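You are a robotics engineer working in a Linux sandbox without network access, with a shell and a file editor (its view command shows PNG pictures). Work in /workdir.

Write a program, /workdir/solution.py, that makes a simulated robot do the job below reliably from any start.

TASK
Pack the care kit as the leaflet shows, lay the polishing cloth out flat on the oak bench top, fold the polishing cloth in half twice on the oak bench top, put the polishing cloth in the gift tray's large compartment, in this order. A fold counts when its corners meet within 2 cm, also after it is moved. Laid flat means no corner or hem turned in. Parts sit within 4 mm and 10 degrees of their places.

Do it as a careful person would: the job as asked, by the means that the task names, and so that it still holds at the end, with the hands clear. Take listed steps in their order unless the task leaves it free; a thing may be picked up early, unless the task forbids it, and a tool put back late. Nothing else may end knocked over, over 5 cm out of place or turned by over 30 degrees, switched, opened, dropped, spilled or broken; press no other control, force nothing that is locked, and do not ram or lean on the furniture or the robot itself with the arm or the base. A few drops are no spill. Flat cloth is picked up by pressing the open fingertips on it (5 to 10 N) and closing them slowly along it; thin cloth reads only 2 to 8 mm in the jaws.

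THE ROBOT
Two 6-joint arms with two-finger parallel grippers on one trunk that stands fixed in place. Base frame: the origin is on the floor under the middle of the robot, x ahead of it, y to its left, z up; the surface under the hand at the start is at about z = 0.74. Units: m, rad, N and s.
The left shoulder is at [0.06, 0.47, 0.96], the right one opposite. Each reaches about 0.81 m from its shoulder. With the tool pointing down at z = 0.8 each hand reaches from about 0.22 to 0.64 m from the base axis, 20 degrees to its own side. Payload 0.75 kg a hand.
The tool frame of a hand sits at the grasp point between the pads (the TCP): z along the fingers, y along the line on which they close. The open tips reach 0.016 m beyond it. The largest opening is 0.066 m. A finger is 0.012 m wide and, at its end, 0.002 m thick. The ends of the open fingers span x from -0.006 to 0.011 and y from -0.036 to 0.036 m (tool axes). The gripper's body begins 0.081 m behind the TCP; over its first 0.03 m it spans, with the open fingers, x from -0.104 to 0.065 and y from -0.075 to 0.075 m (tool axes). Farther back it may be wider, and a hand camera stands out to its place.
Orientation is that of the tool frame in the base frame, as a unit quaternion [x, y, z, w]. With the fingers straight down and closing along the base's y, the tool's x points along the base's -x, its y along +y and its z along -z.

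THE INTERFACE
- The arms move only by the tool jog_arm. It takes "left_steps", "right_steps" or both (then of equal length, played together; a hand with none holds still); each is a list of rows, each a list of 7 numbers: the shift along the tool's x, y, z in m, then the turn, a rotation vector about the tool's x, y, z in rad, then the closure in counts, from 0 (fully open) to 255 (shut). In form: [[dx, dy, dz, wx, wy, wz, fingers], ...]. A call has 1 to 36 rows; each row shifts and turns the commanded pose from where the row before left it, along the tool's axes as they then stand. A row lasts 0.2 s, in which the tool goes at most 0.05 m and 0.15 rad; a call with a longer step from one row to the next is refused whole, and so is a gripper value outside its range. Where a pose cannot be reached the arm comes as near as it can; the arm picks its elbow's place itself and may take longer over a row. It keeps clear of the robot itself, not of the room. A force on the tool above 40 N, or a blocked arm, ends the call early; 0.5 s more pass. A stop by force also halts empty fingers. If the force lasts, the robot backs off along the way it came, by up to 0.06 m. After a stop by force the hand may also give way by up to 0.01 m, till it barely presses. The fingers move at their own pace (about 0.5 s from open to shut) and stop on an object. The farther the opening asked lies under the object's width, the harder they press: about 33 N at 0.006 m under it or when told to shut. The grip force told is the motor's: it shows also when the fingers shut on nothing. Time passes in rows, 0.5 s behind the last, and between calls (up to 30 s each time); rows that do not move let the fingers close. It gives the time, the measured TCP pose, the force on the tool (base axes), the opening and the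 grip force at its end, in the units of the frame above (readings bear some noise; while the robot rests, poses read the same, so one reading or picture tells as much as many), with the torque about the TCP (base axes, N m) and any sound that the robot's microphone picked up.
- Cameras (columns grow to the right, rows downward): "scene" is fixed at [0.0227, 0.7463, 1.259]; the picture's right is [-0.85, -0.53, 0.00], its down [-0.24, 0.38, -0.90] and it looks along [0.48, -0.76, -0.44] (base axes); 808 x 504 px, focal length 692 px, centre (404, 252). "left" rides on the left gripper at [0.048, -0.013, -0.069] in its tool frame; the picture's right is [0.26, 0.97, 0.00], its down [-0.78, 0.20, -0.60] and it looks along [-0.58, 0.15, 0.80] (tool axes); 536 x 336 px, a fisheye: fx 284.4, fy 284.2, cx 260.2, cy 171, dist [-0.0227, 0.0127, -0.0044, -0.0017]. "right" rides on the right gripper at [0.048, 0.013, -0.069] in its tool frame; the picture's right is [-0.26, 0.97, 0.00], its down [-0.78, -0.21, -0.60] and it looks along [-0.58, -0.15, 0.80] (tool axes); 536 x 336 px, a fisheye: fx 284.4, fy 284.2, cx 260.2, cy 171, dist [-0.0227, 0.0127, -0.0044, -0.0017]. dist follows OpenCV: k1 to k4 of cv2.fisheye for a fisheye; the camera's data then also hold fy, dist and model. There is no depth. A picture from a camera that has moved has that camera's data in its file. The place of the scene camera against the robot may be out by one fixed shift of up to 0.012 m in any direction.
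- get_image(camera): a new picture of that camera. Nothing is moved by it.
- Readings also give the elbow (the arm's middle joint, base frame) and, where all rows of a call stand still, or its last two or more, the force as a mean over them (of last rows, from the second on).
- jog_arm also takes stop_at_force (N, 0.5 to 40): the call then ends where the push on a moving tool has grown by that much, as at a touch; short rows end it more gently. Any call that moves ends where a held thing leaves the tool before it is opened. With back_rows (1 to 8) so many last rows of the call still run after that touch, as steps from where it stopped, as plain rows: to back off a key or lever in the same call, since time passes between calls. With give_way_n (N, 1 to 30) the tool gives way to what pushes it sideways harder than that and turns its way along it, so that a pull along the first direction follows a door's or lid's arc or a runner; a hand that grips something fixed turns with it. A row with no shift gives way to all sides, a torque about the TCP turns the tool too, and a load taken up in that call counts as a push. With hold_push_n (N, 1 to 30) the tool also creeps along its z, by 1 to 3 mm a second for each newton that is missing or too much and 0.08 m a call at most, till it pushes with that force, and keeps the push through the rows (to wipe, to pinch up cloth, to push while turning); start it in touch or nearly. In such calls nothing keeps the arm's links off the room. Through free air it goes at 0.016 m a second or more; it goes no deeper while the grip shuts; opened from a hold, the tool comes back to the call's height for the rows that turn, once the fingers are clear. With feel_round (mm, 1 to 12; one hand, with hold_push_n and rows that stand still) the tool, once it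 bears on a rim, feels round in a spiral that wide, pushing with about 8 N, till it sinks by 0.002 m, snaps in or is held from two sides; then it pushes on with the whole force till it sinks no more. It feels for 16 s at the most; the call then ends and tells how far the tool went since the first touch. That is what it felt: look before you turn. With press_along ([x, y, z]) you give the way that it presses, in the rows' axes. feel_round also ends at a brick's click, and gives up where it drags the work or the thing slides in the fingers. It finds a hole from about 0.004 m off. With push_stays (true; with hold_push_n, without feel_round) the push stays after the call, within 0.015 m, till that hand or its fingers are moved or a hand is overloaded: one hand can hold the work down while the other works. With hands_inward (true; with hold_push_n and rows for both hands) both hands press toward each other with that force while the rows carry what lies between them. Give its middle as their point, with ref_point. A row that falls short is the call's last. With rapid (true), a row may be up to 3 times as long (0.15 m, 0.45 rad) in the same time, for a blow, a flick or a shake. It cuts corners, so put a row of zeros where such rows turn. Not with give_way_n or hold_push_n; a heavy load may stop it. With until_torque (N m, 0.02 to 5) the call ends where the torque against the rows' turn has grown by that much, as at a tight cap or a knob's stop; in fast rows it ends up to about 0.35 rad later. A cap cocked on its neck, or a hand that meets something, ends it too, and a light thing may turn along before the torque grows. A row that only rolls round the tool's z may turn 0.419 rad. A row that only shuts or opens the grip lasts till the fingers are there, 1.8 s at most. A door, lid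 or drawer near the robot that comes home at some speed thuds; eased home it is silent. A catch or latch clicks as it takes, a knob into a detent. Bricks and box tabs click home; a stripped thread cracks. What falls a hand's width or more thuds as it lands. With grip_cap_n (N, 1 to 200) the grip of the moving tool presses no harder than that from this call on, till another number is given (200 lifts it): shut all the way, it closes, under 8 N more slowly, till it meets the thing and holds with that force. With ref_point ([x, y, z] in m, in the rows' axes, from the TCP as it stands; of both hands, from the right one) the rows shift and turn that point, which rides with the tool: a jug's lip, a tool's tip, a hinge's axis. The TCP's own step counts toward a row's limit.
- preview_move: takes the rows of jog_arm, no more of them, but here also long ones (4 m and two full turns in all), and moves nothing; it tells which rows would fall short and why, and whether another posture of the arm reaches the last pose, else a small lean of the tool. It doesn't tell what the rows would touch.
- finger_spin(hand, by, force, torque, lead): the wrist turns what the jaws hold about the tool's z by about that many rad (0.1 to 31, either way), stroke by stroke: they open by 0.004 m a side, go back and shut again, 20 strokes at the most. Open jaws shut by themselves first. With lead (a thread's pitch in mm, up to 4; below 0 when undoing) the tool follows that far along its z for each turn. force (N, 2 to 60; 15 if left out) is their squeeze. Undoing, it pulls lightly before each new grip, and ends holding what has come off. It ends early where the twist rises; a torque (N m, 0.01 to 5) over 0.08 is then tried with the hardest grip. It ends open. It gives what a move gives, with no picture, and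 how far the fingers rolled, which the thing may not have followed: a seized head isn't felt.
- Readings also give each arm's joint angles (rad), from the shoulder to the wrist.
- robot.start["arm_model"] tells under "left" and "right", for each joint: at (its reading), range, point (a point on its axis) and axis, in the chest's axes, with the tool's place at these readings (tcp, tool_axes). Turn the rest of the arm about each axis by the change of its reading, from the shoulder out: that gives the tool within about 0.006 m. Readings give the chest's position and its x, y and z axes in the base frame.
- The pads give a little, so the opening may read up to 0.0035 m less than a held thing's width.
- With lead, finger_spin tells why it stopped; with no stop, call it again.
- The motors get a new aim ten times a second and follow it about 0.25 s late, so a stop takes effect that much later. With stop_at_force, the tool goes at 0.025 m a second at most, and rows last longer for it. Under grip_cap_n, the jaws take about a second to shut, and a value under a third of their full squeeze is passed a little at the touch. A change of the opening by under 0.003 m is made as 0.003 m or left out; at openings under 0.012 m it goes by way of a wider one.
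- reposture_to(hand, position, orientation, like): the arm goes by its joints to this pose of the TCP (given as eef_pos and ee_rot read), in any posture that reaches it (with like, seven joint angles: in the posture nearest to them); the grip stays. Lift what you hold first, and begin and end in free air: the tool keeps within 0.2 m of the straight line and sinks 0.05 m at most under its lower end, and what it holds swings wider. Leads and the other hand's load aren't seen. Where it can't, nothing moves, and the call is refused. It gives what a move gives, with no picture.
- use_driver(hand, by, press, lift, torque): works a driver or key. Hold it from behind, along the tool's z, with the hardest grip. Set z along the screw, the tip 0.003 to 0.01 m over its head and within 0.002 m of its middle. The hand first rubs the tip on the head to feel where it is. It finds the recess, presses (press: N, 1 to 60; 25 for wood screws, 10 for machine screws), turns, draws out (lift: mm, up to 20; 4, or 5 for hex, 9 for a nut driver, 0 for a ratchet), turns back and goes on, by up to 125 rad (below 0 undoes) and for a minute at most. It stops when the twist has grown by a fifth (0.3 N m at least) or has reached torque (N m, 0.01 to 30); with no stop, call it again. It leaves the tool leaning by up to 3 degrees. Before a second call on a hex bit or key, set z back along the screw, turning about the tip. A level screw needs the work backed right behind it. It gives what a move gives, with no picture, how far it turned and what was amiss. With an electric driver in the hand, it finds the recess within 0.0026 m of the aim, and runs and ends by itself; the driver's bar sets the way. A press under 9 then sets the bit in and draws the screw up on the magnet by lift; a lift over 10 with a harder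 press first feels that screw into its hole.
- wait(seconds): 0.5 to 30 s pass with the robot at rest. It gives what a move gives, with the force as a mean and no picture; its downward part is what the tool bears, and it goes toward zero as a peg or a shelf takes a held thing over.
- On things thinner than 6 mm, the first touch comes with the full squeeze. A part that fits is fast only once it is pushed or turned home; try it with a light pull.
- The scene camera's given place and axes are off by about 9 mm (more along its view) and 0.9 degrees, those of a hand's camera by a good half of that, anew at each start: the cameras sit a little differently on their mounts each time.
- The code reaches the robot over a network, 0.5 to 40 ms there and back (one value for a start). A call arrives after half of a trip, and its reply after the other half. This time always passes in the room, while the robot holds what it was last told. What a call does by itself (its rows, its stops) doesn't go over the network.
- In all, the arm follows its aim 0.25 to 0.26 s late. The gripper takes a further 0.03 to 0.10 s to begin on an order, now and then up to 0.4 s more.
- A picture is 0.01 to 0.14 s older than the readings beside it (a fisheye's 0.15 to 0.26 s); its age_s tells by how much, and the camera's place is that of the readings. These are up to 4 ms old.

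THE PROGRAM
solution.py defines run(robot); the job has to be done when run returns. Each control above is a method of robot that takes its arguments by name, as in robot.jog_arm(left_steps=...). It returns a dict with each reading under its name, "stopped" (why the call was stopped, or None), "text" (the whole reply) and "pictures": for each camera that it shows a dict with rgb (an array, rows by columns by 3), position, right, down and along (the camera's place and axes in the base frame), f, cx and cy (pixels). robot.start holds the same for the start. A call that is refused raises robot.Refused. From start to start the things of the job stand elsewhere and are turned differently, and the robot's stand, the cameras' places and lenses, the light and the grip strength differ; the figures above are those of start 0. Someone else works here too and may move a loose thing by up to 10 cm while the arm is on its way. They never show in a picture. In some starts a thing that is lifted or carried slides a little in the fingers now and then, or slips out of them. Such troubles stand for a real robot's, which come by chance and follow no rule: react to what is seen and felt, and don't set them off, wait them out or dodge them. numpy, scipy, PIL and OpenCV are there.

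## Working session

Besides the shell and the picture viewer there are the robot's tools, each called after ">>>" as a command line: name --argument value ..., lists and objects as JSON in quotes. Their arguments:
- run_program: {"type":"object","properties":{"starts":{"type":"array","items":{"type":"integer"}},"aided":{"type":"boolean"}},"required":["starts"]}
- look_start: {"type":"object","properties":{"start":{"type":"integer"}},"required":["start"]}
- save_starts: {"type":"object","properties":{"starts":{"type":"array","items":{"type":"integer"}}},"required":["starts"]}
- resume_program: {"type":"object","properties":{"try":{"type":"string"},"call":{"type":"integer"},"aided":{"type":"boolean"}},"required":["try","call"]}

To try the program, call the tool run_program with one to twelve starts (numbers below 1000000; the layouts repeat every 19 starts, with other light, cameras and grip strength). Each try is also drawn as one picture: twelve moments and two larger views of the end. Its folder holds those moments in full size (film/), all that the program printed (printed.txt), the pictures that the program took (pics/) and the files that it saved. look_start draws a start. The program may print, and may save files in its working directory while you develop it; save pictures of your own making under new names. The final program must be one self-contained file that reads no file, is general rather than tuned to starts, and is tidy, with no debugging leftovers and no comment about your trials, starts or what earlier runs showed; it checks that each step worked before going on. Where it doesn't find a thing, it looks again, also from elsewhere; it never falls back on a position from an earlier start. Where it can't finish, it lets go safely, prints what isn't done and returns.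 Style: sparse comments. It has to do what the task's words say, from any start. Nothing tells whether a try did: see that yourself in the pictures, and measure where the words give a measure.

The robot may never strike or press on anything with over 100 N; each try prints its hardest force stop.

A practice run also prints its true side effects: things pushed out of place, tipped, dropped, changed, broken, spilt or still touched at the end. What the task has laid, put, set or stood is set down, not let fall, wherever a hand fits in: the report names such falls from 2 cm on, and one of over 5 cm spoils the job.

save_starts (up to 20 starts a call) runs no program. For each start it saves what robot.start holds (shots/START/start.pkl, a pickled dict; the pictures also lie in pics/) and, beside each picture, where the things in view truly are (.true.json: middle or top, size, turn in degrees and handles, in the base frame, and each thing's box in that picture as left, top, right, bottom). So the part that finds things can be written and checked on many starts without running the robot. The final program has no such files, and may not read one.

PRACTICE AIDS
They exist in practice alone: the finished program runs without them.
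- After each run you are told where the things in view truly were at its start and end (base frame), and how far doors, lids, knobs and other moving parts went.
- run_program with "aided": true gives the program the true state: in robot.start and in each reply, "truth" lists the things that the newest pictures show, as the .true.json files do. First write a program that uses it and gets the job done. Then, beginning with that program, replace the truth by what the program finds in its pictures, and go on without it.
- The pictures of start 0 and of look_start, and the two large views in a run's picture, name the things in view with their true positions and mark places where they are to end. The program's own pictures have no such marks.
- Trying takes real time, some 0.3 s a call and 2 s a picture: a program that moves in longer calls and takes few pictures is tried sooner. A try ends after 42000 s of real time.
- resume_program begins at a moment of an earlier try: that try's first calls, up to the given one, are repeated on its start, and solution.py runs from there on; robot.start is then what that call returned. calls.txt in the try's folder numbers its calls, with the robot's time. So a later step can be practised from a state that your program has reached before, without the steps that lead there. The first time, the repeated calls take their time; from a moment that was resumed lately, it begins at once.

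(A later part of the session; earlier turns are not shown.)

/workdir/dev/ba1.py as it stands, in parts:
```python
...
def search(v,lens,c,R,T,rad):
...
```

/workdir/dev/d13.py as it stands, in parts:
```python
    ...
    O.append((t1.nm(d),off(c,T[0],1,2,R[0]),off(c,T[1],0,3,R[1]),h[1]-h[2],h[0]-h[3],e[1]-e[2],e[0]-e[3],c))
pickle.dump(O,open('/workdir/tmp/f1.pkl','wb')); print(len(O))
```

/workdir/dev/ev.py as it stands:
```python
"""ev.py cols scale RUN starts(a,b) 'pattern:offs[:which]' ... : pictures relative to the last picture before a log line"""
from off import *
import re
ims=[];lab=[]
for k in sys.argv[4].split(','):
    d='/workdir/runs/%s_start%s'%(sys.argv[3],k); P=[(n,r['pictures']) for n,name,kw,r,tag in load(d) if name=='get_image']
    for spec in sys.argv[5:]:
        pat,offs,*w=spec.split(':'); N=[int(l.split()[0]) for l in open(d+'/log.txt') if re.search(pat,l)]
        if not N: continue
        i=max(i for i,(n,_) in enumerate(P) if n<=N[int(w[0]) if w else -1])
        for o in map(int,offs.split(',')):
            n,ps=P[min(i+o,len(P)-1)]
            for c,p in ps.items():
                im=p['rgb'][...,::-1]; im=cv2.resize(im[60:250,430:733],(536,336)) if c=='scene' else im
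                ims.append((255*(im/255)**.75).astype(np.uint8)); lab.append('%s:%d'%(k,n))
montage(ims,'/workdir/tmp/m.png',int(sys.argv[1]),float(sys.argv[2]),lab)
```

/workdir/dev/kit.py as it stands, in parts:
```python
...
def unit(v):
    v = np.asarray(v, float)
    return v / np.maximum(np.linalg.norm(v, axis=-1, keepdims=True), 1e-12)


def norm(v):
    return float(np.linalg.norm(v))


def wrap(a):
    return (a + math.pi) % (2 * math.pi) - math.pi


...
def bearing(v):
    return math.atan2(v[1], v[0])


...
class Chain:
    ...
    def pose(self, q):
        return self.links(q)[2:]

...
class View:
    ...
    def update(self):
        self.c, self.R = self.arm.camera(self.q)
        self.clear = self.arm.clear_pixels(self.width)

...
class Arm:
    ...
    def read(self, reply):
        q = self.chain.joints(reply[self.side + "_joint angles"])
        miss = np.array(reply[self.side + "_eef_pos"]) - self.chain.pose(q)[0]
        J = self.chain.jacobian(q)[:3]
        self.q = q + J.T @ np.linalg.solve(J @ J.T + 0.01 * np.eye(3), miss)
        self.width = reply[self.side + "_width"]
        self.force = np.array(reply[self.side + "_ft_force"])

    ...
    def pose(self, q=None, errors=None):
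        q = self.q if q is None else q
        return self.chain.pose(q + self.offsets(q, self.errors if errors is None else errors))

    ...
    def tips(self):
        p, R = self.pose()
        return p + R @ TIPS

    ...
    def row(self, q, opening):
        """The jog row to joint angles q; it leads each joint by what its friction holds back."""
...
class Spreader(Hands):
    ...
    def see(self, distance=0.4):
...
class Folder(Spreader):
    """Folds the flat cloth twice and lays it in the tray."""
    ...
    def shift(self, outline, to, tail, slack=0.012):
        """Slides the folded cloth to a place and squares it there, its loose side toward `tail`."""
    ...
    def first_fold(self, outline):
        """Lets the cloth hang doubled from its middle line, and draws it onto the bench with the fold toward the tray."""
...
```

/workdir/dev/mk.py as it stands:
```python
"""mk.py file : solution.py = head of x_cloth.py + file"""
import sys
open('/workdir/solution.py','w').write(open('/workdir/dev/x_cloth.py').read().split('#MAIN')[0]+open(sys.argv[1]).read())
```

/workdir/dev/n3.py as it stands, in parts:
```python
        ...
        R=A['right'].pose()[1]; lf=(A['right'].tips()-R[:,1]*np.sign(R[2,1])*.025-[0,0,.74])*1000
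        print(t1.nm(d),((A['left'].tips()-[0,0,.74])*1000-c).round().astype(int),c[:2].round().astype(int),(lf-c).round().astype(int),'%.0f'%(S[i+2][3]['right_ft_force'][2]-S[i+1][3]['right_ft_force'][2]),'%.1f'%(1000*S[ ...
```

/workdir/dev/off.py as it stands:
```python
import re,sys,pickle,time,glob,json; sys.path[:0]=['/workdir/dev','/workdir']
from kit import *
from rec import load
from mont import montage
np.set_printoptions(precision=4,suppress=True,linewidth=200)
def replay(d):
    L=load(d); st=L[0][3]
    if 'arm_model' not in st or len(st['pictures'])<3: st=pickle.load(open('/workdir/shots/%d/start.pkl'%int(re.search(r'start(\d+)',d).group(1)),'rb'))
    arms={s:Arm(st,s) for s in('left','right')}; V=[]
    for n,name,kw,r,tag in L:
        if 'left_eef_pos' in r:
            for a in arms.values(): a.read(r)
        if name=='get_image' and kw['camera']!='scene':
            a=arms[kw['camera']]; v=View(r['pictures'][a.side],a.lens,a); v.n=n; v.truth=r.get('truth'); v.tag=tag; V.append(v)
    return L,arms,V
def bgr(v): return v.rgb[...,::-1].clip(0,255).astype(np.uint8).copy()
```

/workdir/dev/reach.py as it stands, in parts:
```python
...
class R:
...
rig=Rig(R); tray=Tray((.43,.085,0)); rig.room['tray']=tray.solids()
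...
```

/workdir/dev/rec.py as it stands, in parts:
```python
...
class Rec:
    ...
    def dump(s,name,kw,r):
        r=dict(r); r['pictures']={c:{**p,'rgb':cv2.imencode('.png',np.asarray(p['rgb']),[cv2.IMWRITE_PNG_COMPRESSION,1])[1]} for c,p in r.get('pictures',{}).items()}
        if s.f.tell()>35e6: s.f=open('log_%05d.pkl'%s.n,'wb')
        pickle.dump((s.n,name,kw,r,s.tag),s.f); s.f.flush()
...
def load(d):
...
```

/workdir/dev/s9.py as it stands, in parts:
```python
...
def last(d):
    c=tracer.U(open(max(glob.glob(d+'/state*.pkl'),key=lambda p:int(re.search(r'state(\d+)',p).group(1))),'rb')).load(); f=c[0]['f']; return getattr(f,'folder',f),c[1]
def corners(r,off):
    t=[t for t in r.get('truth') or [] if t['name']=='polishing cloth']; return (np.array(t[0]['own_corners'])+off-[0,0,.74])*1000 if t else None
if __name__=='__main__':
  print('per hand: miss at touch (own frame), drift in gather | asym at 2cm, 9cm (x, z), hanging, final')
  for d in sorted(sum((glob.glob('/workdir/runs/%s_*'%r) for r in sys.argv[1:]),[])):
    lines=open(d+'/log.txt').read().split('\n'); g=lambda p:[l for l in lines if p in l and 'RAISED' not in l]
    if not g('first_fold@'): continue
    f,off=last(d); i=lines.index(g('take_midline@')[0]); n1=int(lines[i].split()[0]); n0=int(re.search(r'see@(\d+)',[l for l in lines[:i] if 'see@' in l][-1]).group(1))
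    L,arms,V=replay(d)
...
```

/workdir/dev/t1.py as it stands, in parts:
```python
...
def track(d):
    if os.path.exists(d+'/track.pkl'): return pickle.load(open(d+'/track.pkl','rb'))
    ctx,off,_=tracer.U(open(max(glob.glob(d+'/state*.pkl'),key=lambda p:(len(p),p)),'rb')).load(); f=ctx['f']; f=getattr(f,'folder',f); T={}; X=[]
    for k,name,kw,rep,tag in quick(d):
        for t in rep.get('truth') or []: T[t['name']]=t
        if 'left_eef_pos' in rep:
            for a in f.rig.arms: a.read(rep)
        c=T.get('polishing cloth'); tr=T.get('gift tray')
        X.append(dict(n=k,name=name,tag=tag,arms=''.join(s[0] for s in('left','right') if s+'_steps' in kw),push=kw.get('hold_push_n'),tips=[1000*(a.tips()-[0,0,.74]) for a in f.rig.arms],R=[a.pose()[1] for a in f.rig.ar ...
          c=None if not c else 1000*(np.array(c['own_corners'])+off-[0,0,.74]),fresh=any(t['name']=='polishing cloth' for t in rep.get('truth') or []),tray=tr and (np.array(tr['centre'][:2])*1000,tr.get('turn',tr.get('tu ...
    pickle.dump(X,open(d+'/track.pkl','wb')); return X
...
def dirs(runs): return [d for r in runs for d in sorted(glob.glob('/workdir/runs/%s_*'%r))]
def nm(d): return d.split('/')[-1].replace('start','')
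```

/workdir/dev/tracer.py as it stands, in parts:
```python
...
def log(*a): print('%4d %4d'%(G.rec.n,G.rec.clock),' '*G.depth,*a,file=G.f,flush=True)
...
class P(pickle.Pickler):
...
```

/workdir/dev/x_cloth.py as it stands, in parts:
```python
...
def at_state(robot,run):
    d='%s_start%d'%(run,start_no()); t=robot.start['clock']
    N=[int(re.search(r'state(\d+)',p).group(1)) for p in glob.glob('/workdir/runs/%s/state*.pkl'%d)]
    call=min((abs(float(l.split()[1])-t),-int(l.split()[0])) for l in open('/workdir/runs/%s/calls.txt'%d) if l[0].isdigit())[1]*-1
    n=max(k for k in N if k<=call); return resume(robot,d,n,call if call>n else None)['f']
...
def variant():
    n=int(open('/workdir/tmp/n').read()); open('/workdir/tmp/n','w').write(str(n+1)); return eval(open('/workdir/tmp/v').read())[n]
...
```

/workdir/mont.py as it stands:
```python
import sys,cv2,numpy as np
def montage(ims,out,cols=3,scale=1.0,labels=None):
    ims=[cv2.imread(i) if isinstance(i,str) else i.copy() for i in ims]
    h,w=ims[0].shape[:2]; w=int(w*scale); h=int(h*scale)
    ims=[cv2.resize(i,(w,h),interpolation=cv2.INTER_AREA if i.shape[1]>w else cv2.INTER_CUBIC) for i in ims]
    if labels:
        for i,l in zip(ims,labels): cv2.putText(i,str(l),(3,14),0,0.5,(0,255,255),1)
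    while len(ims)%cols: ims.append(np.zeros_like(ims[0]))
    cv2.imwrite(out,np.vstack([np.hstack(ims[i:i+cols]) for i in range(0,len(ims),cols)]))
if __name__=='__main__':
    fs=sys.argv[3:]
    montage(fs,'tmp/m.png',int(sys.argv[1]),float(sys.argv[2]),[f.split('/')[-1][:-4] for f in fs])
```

```bash
cd /workdir/dev; cat > n5.py <<'EOF'
"""n5.py RUNS: cache F1 pinch data into tmp/f1/"""
from off import *
import t1,os
from s9 import last,corners
os.makedirs('/workdir/tmp/f1',exist_ok=True)
def slim(v):
    v.update(); v=copy.copy(v); v.arm=None; v.truth=None; v.rgb=v.rgb.astype(np.float16); return v
for d in t1.dirs(sys.argv[1:]):
    T=open(d+'/log.txt').read().split('\n'); I=[i for i,l in enumerate(T) if 'take_midline@' in l]
    if not I: continue
    f,off=last(d); L,arms,V=replay(d)
    for x in f.rig.arms: arms[x.side].errors=x.errors
    rng=lambda l:(int(re.search(r'@(\d+)',l).group(1)),int(l.split()[0]))
    for j,i in enumerate(I):
        n0,n1=rng(T[i]); m0,m1=rng([x for x in T[:i] if ' see@' in x][-1]); S=[]
        for k,name,kw,rep,tag in L:
            if n0<k<=n1+8 and 'left_eef_pos' in rep:
                for x in arms.values(): x.read(rep)
                S.append(dict(n=k-n1,name=name,push='hold_push_n' in kw,c=corners(rep,off),stopped=rep.get('stopped'),**{s:((x.tips()-[0,0,.74])*1000,x.pose()[1],x.width*1000,rep[s+'_ft_force']) for s,x in arms.items()}))
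        F=[l for l in T[i:i+7] if ' F1 ' in l]
        pickle.dump(dict(S=S,far=[slim(v) for v in V if m0<v.n<=m1],near=[slim(v) for v in V if n0<v.n<=n1+8],F=eval(F[0].split('F1')[1]) if F else None),open('/workdir/tmp/f1/%s_%d.pkl'%(t1.nm(d),j),'wb'))
EOF
(python3 n5.py 117 127 & python3 n5.py 150 148 149; wait); cat > n6.py <<'EOF'
from off import *
def get(p):
    D=pickle.load(open(p,'rb')); D['name']=p.split('/')[-1][:-4]
    for v in D['far']+D['near']: v.rgb=v.rgb.astype(np.float32)
    return D
def every(pat='*'): return map(get,sorted(glob.glob('/workdir/tmp/f1/'+pat+'.pkl'),key=lambda p:[int(x) for x in re.findall(r'\d+',p)]))
if __name__=='__main__':
  print('per hand: x miss, inset, yaw, z | drift x | far, near corner dx | width')
  for D in every(*sys.argv[1:]):
    S=D['S']; P=[i for i,s in enumerate(S) if s['push']]; a=S[P[0]-1]['c']; e=[s for s in S if s['n']==1][0]['c'] if any(s['n']==1 for s in S) else [s for s in S if s['n']>=0][0]['c']
    q=np.argsort(a[:,0]); n=sorted(q[:2],key=lambda i:-a[i,1]); fa=sorted(q[2:],key=lambda i:-a[i,1]); row=[]
    for j,s in enumerate(('left','right')):
        mid=(a[n[j]]+a[fa[j]])/2; t,R,_,_=S[P[0]][s]; t2=S[P[2]][s][0]; ah=unit((a[fa[j]]-a[n[j]])*[1,1,0])
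        row.append([(t-mid)@ah,abs((t-mid)[1]),math.degrees(wrap(2*(bearing(R[:,1])-bearing(ah)))/2),t2[2],(t2-t)@ah,(e-a)[fa[j]]@ah,(e-a)[n[j]]@ah,10*S[P[2]+1][s][2]])
    print(D['name'].ljust(9),*[' '.join('%d'%round(v) for v in x)+' |' for x in row],D['F'] and str([x[:2] for x in D['F']]).replace(' ',''))
EOF
python3 n6.py
```

```text
per hand: x miss, inset, yaw, z | drift x | far, near corner dx | width
117_0_0   1 18 -11 8 4 -17 17 23 | 2 18 -10 4 0 -17 30 21 | [[1,-1],[-6,3]]
117_1_0   3 14 -12 8 4 -19 17 19 | 4 19 -11 4 0 -13 41 22 | [[3,9],[-4,5]]
117_3_0   -4 16 -11 9 3 -19 14 24 | -7 23 -11 3 1 -22 24 21 | [[1,-4],[-7,2]]
117_5_0   1 15 -10 9 2 -19 15 20 | -5 21 -12 4 0 -22 23 22 | [[0,3],[0,5]]
117_7_0   2 14 -10 9 1 -20 19 19 | -2 20 -10 4 0 -19 23 22 | [[1,-4],[-6,3]]
117_10_0  -1 17 -11 8 2 -18 16 19 | -2 21 -12 3 1 -20 25 24 | [[-5,-3],[-7,0]]
117_11_0  1 15 -11 7 2 -17 16 25 | 0 22 -11 3 1 -19 27 22 | [[-4,-3],[-9,3]]
117_12_0  5 17 -9 9 2 -16 18 19 | 1 20 -10 5 0 -23 26 28 | [[-4,-4],[-9,4]]
117_13_0  4 15 -10 10 4 -18 17 20 | 1 17 -9 2 0 -22 23 23 | [[3,0],[-3,5]]
117_15_0  5 15 -11 10 1 -13 19 21 | 1 24 -11 3 0 -19 31 21 | [[-6,-6],[-13,3]]
117_16_0  1 13 -13 8 1 -18 18 19 | -1 16 -10 5 2 -25 36 19 | [[4,-9],[-15,1]]
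117_18_0  12 7 -7 9 1 -18 21 25 | 5 19 -10 3 0 -16 32 22 | [[3,10],[5,16]]
127_1_0   5 19 -10 8 3 -13 19 19 | -1 18 -9 4 1 -18 27 22 | [[1,-4],[-7,6]]
127_2_0   8 10 -9 9 4 -16 16 20 | -4 23 -12 3 0 -20 24 23 | [[-5,-4],[2,18]]
127_3_0   -1 16 -11 10 4 -17 15 19 | -3 25 -11 3 0 -21 24 22 | [[-2,3],[-5,5]]
127_4_0   4 15 -10 9 1 -17 17 21 | 1 21 -11 3 1 -21 25 21 | [[-8,-7],[-10,5]]
127_7_0   2 16 -10 9 2 -17 16 19 | 0 20 -10 4 0 -19 24 22 | [[1,-3],[-7,3]]
127_8_0   -1 15 -10 5 3 -16 18 25 | -3 20 -11 1 0 -19 24 22 | [[-4,-5],[-6,4]]
127_9_0   2 17 -11 8 3 -16 17 25 | 4 20 -10 3 1 -20 29 25 | [[-2,-2],[-9,3]]
127_10_0  -3 21 -11 9 4 -17 14 19 | -8 23 -12 4 1 -23 26 24 | [[-4,-2],[-8,1]]
127_14_0  1 19 -10 9 4 -17 15 25 | 7 21 -9 2 1 -17 30 21 | [[3,-2],[-8,3]]
127_17_0  1 17 -11 8 0 -17 17 20 | -4 25 -12 2 1 -21 24 20 | [[-4,-4],[-8,3]]
127_18_0  6 18 -10 9 1 -17 16 19 | 3 21 -11 4 1 -15 28 21 | [[1,-5],[-8,5]]
148_18_0  1 13 -10 9 2 -17 18 27 | 5 21 -11 3 0 -17 30 27 | [[-2,-5],[-5,7]]
149_9_0   5 16 -10 8 5 -13 19 20 | 2 23 -11 2 1 -21 25 22 | [[-2,-1],[-6,7]]
150_118_0 2 15 -11 7 1 -11 25 19 | -2 25 -11 3 0 -23 28 22 | [[-4,-5],[-10,5]]
150_119_0 9 19 -11 9 1 -12 18 22 | 0 17 -11 2 0 -19 27 22 | [[2,-3],[-5,1]]
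150_120_0 4 16 -10 8 3 -16 17 21 | 4 22 -10 4 0 -19 28 21 | [[0,-4],[-6,5]]
150_121_0 7 21 -11 7 0 15 15 0 | 2 21 -11 3 0 -24 19 22 | None
150_121_1 5 16 -11 7 1 -17 18 20 | 2 19 -11 3 0 -20 17 22 | [[1,1],[-3,3]]
150_122_0 10 17 -10 7 2 -21 17 22 | 9 22 -10 1 0 -19 25 30 | [[12,22],[6,10]]
150_122_1 14 27 -10 7 2 -16 20 19 | 9 7 -9 1 1 -14 26 26 | [[6,-5],[-3,2]]
150_123_0 -2 17 -11 8 3 -13 19 20 | -6 27 -11 3 1 -21 28 24 | [[-8,-9],[-11,3]]
150_124_0 5 22 -11 10 1 -41 15 21 | -1 19 -11 4 1 -22 27 21 | [[8,14],[5,5]]
150_124_1 5 24 -10 11 1 -29 14 19 | -1 21 -12 5 4 -15 32 21 | [[5,5],[4,4]]
150_124_2 3 24 -12 10 2 -17 10 25 | 6 22 -13 4 1 -12 26 27 | [[16,-15],[15,-11]]
150_125_0 -1 18 -11 6 3 -19 16 20 | -4 18 -11 4 0 -22 23 22 | [[-3,-1],[-6,6]]
150_126_0 8 17 -10 9 1 -18 15 18 | 3 24 -11 4 3 -19 28 21 | [[-2,-1],[-4,6]]
150_127_0 1 22 -11 9 5 -15 17 19 | -1 22 -10 4 -1 -22 26 22 | [[0,0],[-7,2]]
150_128_0 5 18 -10 8 4 -17 17 25 | 4 21 -9 2 2 -18 23 23 | [[1,-5],[-6,7]]
150_129_0 8 18 -11 9 4 -16 19 20 | 5 20 -11 3 1 -18 28 20 | [[-1,-3],[-5,4]]
```

```bash
cd /workdir/dev; cat > x_w.py <<'EOF'
_ga=Folder.gather
def ga(s,arm,*a):
    if arm is s.helper: pic('left','right')
    _ga(s,arm,*a)
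    if arm is s.main: pic('left','right')
Folder.gather=ga
_mv=Rig.move
def mv(s,paths,*a,**k):
    _mv(s,paths,*a,**k)
    if G.rec.tag=='first_fold': pic('left','right')
Rig.move=mv
@guarded
def run(robot):
    V=variant(); log('V',V); f=at_state(robot,V[0])
    for st in V[1:]: exec(st,globals(),locals())
    f.first_fold(f.see()); f.see(.25)
EOF
echo 0 > ../tmp/n; echo "[('150',),('150',)]" > ../tmp/v; python3 mk.py x_w.py
```

```text
(no output)
```

>>> resume_program --try "150_start124" --call 392 --aided true

```text
start 124: the program crashed; ended at 674 s after 0 calls; force stops 0; side effects: care basket was pushed out of place; picture: runs/152_start124/film.png
truly, at the start (base frame, m): silver dip jar middle [0.447, 0.243, 0.772], turned -78.0 degrees; gem wash bottle middle [0.627, 0.261, 0.756], turned 88.0 degrees; rouge stick middle [0.301, 0.342, 0.75], turned 0.0 degrees; polish stick middle [0.315, 0.206, 0.77], turned 113.0 degrees; buffing block middle [0.326, 0.265, 0.771], turned -90.0 degrees; polishing cloth middle [0.592, -0.406, 0.759], its own corners [[0.633, -0.285, 0.781], [0.475, -0.374, 0.745], [0.54, -0.52, 0.745], [0.694, -0.422, 0.747]], 40% lying open; oak bench top top [0.645, 0.085, 0.74], turned -90.0 degrees; gift tray's large compartment top [0.396, 0.085, 0.745], turned -90.0 degrees; care goods board middle [0.44, 0.265, 0.744], turned -90.0 degrees; gift tray middle [0.43, 0.085, 0.753], turned -90.0 degrees; care kit leaflet middle [0.75, 0.059, 0.873], turned -93.0 degrees; small basket middle [0.588, -0.406, 0.77], turned -66.0 degrees
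truly, at the end (base frame, m): silver dip jar middle [0.518, 0.13, 0.769], turned -103.0 degrees; gem wash bottle middle [0.518, 0.079, 0.783], turned -47.0 degrees; rouge stick middle [0.517, 0.178, 0.777], turned 152.0 degrees; polish stick middle [0.518, -0.003, 0.777], turned 155.0 degrees; buffing block middle [0.517, 0.037, 0.768], turned 90.0 degrees; polishing cloth middle [0.401, -0.193, 0.742], its own corners [[0.554, -0.325, 0.741], [0.534, -0.054, 0.742], [0.256, -0.063, 0.745], [0.274, -0.337, 0.745]], 100% lying open; oak bench top top [0.645, 0.085, 0.74], turned -90.0 degrees; gift tray's large compartment top [0.394, 0.087, 0.745], turned -90.0 degrees; care goods board middle [0.437, 0.266, 0.744], turned -90.0 degrees; gift tray middle [0.429, 0.087, 0.753], turned -90.0 degrees
Traceback (most recent call last):
  File "/workdir/dev/tracer.py", line 73, in run
    try: fn(robot)
         ~~^^^^^^^
  File "solution.py", line 75, in run
    V=variant(); log('V',V); f=at_state(robot,V[0])
                 ~~~^^^^^^^
  File "/workdir/dev/tracer.py", line 9, in log
    def log(*a): print('%4d %4d'%(G.rec.n,G.rec.clock),' '*G.depth,*a,file=G.f,flush=True)
                                  ^^^^^^^
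AttributeError: 'NoneType' object has no attribute 'n'

During handling of the above exception, another exception occurred:

Traceback (most recent call last):
  File "/workdir/dev/tracer.py", line 75, in run
    log('EXC',repr(ex),[(f.name,f.lineno) for f in traceback.extract_tb(ex.__traceback__) if f.name!='g'][1:])
    ~~~^^^^^^^^^^^^^^^^^^^^^^^^^^^^^^^^^^^^^^^^^^^^^^^^^^^^^^^^^^^^^^^^^^^^^^^^^^^^^^^^^^^^^^^^^^^^^^^^^^^^^^^
  File "/workdir/dev/tracer.py", line 9, in log
    def log(*a): print('%4d %4d'%(G.rec.n,G.rec.clock),' '*G.depth,*a,file=G.f,flush=True)
                                  ^^^^^^^
AttributeError: 'NoneType' object has no attribute 'n'
```

```bash
cd /workdir/dev; cut -c1-150 ../runs/152_start124/log.txt; python3 ev.py 4 .68 152 124 'first_fold@:-12,-10,-7,-5,-3,-1,-11,-9'; grep -B1 "spread@" ../runs/150_start122/log.txt | head -1 | cut -c1-40
```

```text
 377  664    see@369  share 0.94 c[402, cut: ../runs/152_start124/log.txt: No such file or directory
Traceback (most recent call last):
  File "/workdir/dev/ev.py", line 6, in <module>
    d='/workdir/runs/%s_start%s'%(sys.argv[3],k); P=[(n,r['pictures']) for n,name,kw,r,tag in load(d) if name=='get_image']
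                                                                                              ~~~~^^^
  File "/workdir/dev/rec.py", line 23, in load
    with open(p,'rb') as f:
         ~~~~^^^^^^^^
FileNotFoundError: [Errno 2] No such file or directory: '/workdir/runs/152_start124/log.pkl'
```

View /workdir/tmp/m.png

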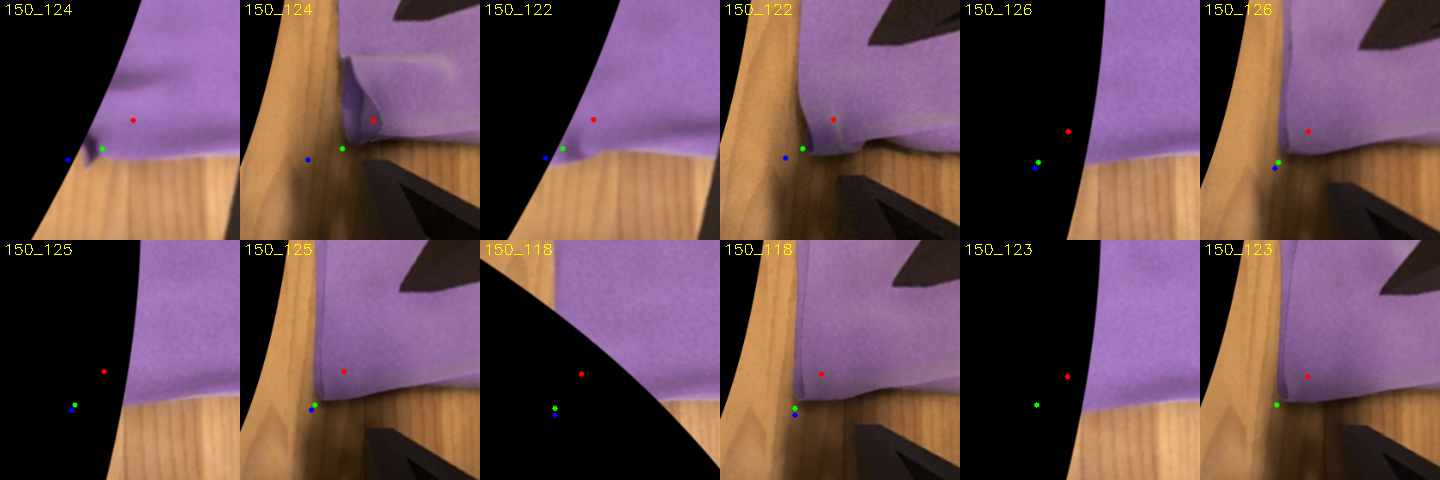

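```bash
cd /workdir/dev; sed -i "s/V=variant(); log('V',V); f=at_state(robot,V\[0\])/V=variant(); f=at_state(robot,V[0]); log('V',V)/" x_w.py; echo 0 > ../tmp/n; python3 mk.py x_w.py
```

```text
(no output)
```

>>> resume_program --try "150_start124" --call 392 --aided true

```text
start 124: the program ran to its end; ended at 755 s after 47 calls; force stops 0; side effects: care basket was pushed out of place; picture: runs/153_start124/film.png
truly, at the start (base frame, m): silver dip jar middle [0.447, 0.243, 0.772], turned -78.0 degrees; gem wash bottle middle [0.627, 0.261, 0.756], turned 88.0 degrees; rouge stick middle [0.301, 0.342, 0.75], turned 0.0 degrees; polish stick middle [0.315, 0.206, 0.77], turned 113.0 degrees; buffing block middle [0.326, 0.265, 0.771], turned -90.0 degrees; polishing cloth middle [0.592, -0.406, 0.759], its own corners [[0.633, -0.285, 0.781], [0.475, -0.374, 0.745], [0.54, -0.52, 0.745], [0.694, -0.422, 0.747]], 40% lying open; oak bench top top [0.645, 0.085, 0.74], turned -90.0 degrees; gift tray's large compartment top [0.396, 0.085, 0.745], turned -90.0 degrees; care goods board middle [0.44, 0.265, 0.744], turned -90.0 degrees; gift tray middle [0.43, 0.085, 0.753], turned -90.0 degrees; care kit leaflet middle [0.75, 0.059, 0.873], turned -93.0 degrees; small basket middle [0.588, -0.406, 0.77], turned -66.0 degrees
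truly, at the end (base frame, m): silver dip jar middle [0.518, 0.13, 0.769], turned -103.0 degrees; gem wash bottle middle [0.518, 0.079, 0.783], turned -47.0 degrees; rouge stick middle [0.517, 0.178, 0.777], turned 152.0 degrees; polish stick middle [0.518, -0.003, 0.777], turned 155.0 degrees; buffing block middle [0.517, 0.037, 0.768], turned 90.0 degrees; polishing cloth middle [0.408, -0.129, 0.743], its own corners [[0.547, -0.197, 0.741], [0.271, -0.19, 0.741], [0.274, -0.197, 0.747], [0.547, -0.193, 0.746]], 51% lying open; oak bench top top [0.645, 0.085, 0.74], turned -90.0 degrees; gift tray's large compartment top [0.394, 0.087, 0.745], turned -90.0 degrees; gift tray middle [0.429, 0.087, 0.753], turned -90.0 degrees; care goods board middle [0.437, 0.266, 0.744], turned -90.0 degrees; teal t-shirt middle [0.627, 0.63, 0.766], its own corners (two of the hem, then the upper outer ends) [[0.604, 0.685, 0.746], [0.651, 0.66, 0.742], [0.593, 0.621, 0.741], [0.773, 0.632, 0.747]], the middle of its top edge [0.665, 0.591, 0.742], 20% lying open
```

>>> resume_program --try "150_start122" --call 369 --aided true

```text
start 122: the program ran to its end; ended at 733 s after 47 calls; force stops 0; side effects: care basket was pushed out of place; picture: runs/154_start122/film.png
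truly, at the start (base frame, m): silver dip jar middle [0.456, 0.273, 0.772], turned -86.0 degrees; gem wash bottle middle [0.516, 0.283, 0.786], turned 179.0 degrees; rouge stick middle [0.637, 0.207, 0.75], turned -170.0 degrees; polish stick middle [0.403, 0.286, 0.78], turned 180.0 degrees; buffing block middle [0.294, 0.279, 0.769], turned -131.0 degrees; polishing cloth middle [0.633, -0.456, 0.759], its own corners [[0.699, -0.346, 0.781], [0.526, -0.401, 0.745], [0.559, -0.557, 0.745], [0.73, -0.493, 0.747]], 40% lying open; oak bench top top [0.645, 0.085, 0.74], turned -90.0 degrees; gift tray's large compartment top [0.395, 0.085, 0.745], turned -90.0 degrees; gift tray middle [0.43, 0.085, 0.753], turned -90.0 degrees; care goods board middle [0.453, 0.272, 0.744], turned -86.0 degrees; care kit leaflet middle [0.79, 0.037, 0.873], turned -80.0 degrees
truly, at the end (base frame, m): silver dip jar middle [0.519, 0.129, 0.769], turned -125.0 degrees; gem wash bottle middle [0.518, 0.078, 0.783], turned 159.0 degrees; rouge stick middle [0.517, 0.175, 0.777], turned -134.0 degrees; polish stick middle [0.518, -0.005, 0.777], turned 93.0 degrees; buffing block middle [0.519, 0.035, 0.768], turned 90.0 degrees; polishing cloth middle [0.41, -0.119, 0.745], its own corners [[0.552, -0.174, 0.741], [0.276, -0.181, 0.741], [0.28, -0.189, 0.747], [0.552, -0.184, 0.746]], 49% lying open; oak bench top top [0.645, 0.085, 0.74], turned -90.0 degrees; gift tray's large compartment top [0.395, 0.085, 0.745], turned -90.0 degrees; gift tray middle [0.43, 0.085, 0.753], turned -90.0 degrees; care goods board middle [0.453, 0.272, 0.744], turned -86.0 degrees; teal t-shirt middle [0.627, 0.63, 0.766], its own corners (two of the hem, then the upper outer ends) [[0.604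, 0.685, 0.746], [0.651, 0.66, 0.742], [0.593, 0.621, 0.741], [0.773, 0.632, 0.747]], the middle of its top edge [0.665, 0.591, 0.742], 20% lying open
```

```bash
cd /workdir/dev; for r in 153_start124 154_start122; do grep "pic\|F1\|take_mid" ../runs/$r/log.txt | cut -c1-130; done; python3 ev.py 4 .68 153 124 'first_fold@:-11,-9,-6,-2'; cp ../tmp/m.png ../tmp/m1.png; python3 ev.py 4 .68 154 122 'first_fold@:-11,-9,-6,-2,-10,-8,-5,-1'; python3 -c "
import cv2,numpy as np
cv2.imwrite('/workdir/tmp/m.png',np.vstack([cv2.imread('/workdir/tmp/m1.png'),cv2.imread('/workdir/tmp/m.png')]))"
```

```text
 410  702    pic [399, -79, 10] [413, -311, 4] [[554,-325,1],[534,-54,2],[256,-63,5],[276,-338,5]] 1.00
 414  716    pic [402, -86, 10] [413, -311, 4] [[538,-329,1],[515,-52,2],[274,-69,5],[305,-342,5]] 0.87
 415  717   take_midline@400   w2.1/2.1 [[538,-327,1],[510,-53,2],[275,-69,6],[305,-342,5]] 0.84
 419  719   pic [402, -84, 94] [410, -312, 89] [[486,-331,1],[468,-58,2],[313,-68,1],[348,-339,2]] 0.53
 422  725   pic [302, -254, 169] [523, -255, 156] [[547,-243,26],[275,-260,36],[272,-268,38],[542,-268,30]] 0.09
 425  729   pic [299, -75, 16] [524, -78, 11] [[548,-196,1],[269,-191,1],[273,-197,7],[547,-193,6]] 0.48
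 430  737   pic [298, -74, 82] [524, -76, 84] [[547,-197,1],[271,-190,1],[274,-197,7],[547,-193,6]] 0.51
 439  755  F1 [[0, -4, -5], [-3, 7, -6]]
 387  680    pic [403, -76, 12] [415, -306, 1] [[544,-323,1],[531,-55,2],[253,-62,6],[267,-332,4]] 0.99
 391  698    pic [404, -82, 7] [415, -305, 1] [[524,-329,1],[516,-51,2],[276,-67,5],[294,-337,5]] 0.86
 392  699   take_midline@377   w2.2/1.9 [[532,-323,1],[514,-52,2],[275,-68,5],[299,-340,5]] 0.86
 396  701   pic [401, -79, 90] [410, -305, 91] [[479,-327,1],[468,-59,1],[322,-68,2],[347,-339,1]] 0.51
 399  707   pic [308, -249, 155] [528, -252, 156] [[552,-238,31],[285,-254,24],[284,-266,31],[543,-275,36]] 0.12
 402  711   pic [305, -74, 15] [528, -72, 11] [[552,-174,1],[276,-181,1],[280,-187,5],[554,-182,7]] 0.48
 407  714   pic [298, -72, 80] [529, -73, 80] [[552,-174,1],[276,-181,1],[280,-189,7],[552,-184,6]] 0.49
 416  733  F1 [[0, 10, -5], [-4, 8, -6]]
```

View /workdir/tmp/m.png

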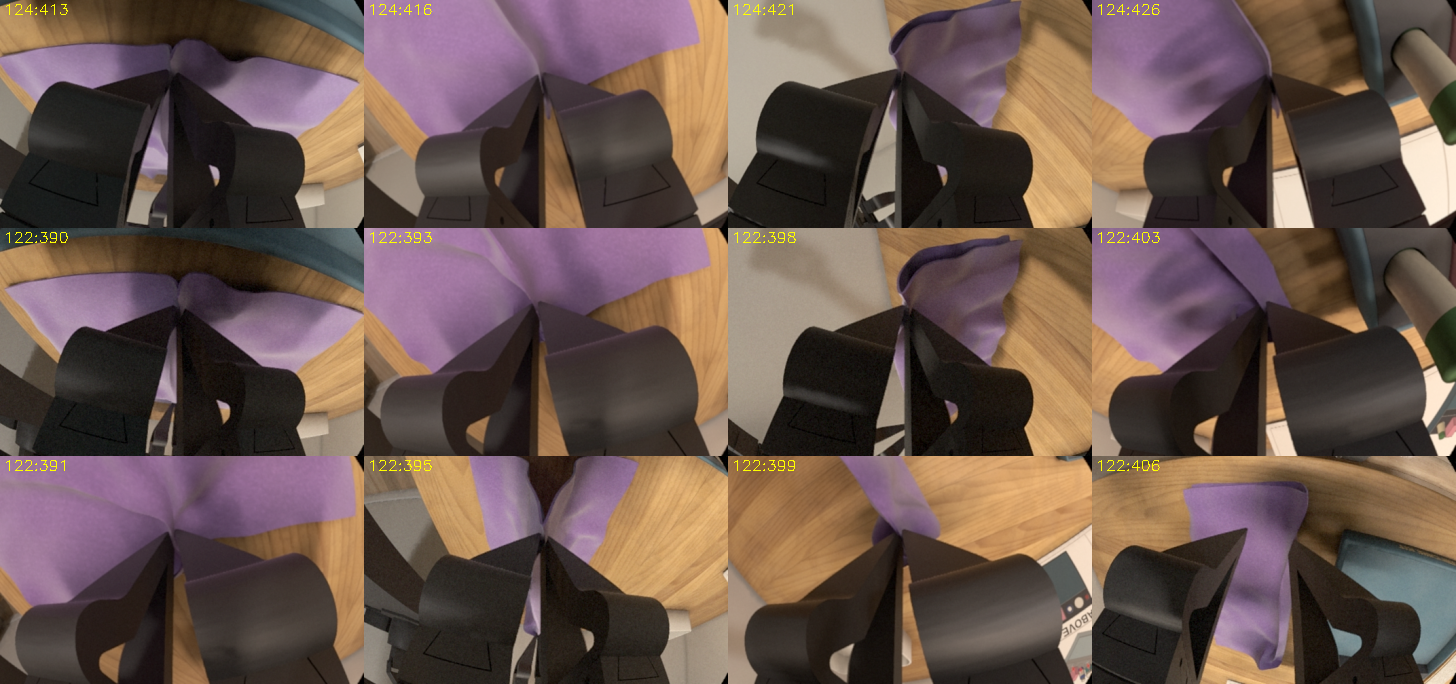

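```bash
cd /workdir/dev; cat > n7.py <<'EOF'
"""n7.py RUNS: mean/sd of corners rel. c0 at F2, PAT, turned, final (first attempts)"""
from off import *
import t1
S={k:[] for k in ('F2','PAT','TURN','END')}
for d in t1.dirs(sys.argv[1:]):
    T=open(d+'/log.txt').read().split('\n')
    if sum(' F1 ' in l for l in T)!=1: continue
    cs=lambda l:np.array(eval(re.search(r'\[\[\S*\]\]',l).group(0))); row=[]
    for k,ls in (('F2',[T[i-1] for i,l in enumerate(T) if ' F2 ' in l]),('PAT',[T[i-1] for i,l in enumerate(T) if ' PAT ' in l]),('TURN',[l for l in T if ' shift@' in l][1:]),('END',[T[i-1] for i,l in enumerate(T) if ' IN ' in l])):
        if ls: c=cs(ls[-1]); S[k].append(c[[3,2,1]]-c[0]); row.append(round(max(norm(a-b) for a in c for b in c)))
    print(t1.nm(d),row,end=' ')
print()
for k,v in S.items():
    if v: print(k,len(v),'c3,c2,c1:',np.mean(v,0).round().astype(int).tolist(),np.std(v,0).round().astype(int).tolist())
EOF
python3 n7.py 127 150; grep -n "KIT\|RAISED\|advance@\|  kit" ../runs/150_start127/log.txt | sed 's/  */ /g' | cut -c1-210
```

```text
127_1 [17, 16, 14] 127_10 [17, 10, 15] 127_14 [28, 28, 14] 127_17 [8, 10, 10] 127_18 [21, 22, 17] 127_2 [24, 23, 21] 127_3 [8, 9, 10] 127_4 [11, 10, 11] 127_7 [13, 13, 11] 127_8 [13, 11, 10] 127_9 [8, 8, 14] 150_118 [13, 10, 9, 11] 150_119 [23, 12, 13, 12] 150_120 [15, 14, 13, 15] 150_121 [10, 10, 9, 6] 150_123 [20, 17, 19, 14] 150_125 [9, 9, 8, 8] 150_126 [14, 8, 7, 8] 150_127 [10, 9, 10, 9] 150_128 [21, 23, 17, 12] 150_129 [17, 9, 10, 7] 
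F2 21 c3,c2,c1: [[1, 6, 3], [3, 8, 6], [0, 5, 12]] [[2, 2, 1], [4, 6, 4], [3, 5, 5]]
PAT 10 c3,c2,c1: [[1, 6, 2], [4, 7, 4], [1, 4, 8]] [[3, 1, 1], [5, 5, 2], [3, 4, 2]]
TURN 21 c3,c2,c1: [[5, 0, 2], [6, -1, 5], [3, 2, 10]] [[2, 3, 1], [6, 4, 3], [5, 3, 4]]
END 21 c3,c2,c1: [[6, -1, 2], [3, 0, 4], [3, 0, 7]] [[2, 3, 0], [4, 4, 1], [5, 6, 2]]
12: 71 109 kit buf [0, 0, 1] 0.83
13: 71 109 advance@40 buffing block w32.9/65.9 T[520, 33, 28] t0
27: 118 182 kit pol [1, 0, 1] 0.45
28: 118 182 advance@71 polish stick w30.5/65.9 T[520, -5, 37] t0
38: 152 230 kit gem [1, 0, 1] 0.52
39: 152 230 advance@118 gem wash bottle w40.8/65.9 T[521, 78, 43] t0
51: 193 283 kit sil [1, -1, 1] 0.43
52: 193 283 advance@152 silver dip jar w54.8/65.9 T[521, 128, 29] t0
62: 225 331 kit rou [-1, 1, 0] 0.37
63: 225 331 advance@193 rouge stick w30.5/65.9 T[519, 176, 37] t0
64: 230 342 KIT buf [-1, -1, 3] 0.46 pol [0, 0, 1] 0.09 gem [0, 0, 2] 0.64 sil [0, -1, 3] 0.68 rou [-2, 1, 1] 0.55
65: 236 352 kit pol [0, -1, 1] 0.50
67: 236 352 advance@230 polish stick w65.6/65.9 T[521, -5, 37] t0
68: 240 362 KIT buf [0, 0, 1] 0.86 pol [-1, -1, 1] 0.07 gem [0, 0, 2] 0.64 sil [0, -1, 2] 0.66 rou [-1, 1, 1] 0.60
69: 246 371 kit pol [0, -1, 1] 0.54
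71: 246 371 advance@240 polish stick w65.6/65.9 T[521, -5, 37] t0
72: 250 381 KIT buf [0, 0, 2] 0.73 pol [0, 0, 1] 0.10 gem [0, 0, 2] 0.69 sil [0, -1, 2] 0.66 rou [-2, 1, 1] 0.57
73: 256 390 kit pol [1, -1, 1] 0.56
75: 256 390 advance@250 polish stick w65.6/65.9 T[521, -5, 37] t0
76: 260 400 KIT buf [0, 0, 1] 0.82 pol [0, 0, 1] 0.03 gem [1, 0, 2] 0.73 sil [0, -1, 2] 0.68 rou [-1, 1, 1] 0.60
77: 260 400 pack@40 RAISED Trouble('not in its pocket: polish stick')
143: 518 916 kit pol [0, -1, 1] 0.47
145: 518 916 advance@512 polish stick w65.6/65.9 T[521, -5, 37] t0
146: 522 926 KIT buf [1, 0, 1] 0.84 pol [0, -1, 1] 0.10 gem [1, 0, 2] 0.72 sil [0, -1, 2] 0.64 rou [-1, 1, 1] 0.49
147: 528 935 kit pol [0, -1, 1] 0.56
149: 528 935 advance@522 polish stick w65.6/65.9 T[521, -5, 37] t0
150: 532 945 kit buf [0, 0, 2] 0.88 pol [0, 0, 0] 0.13 gem [0, 0, 2] 0.63 sil [0, -1, 2] 0.62 rou [-2, 1, 1] 0.51
```

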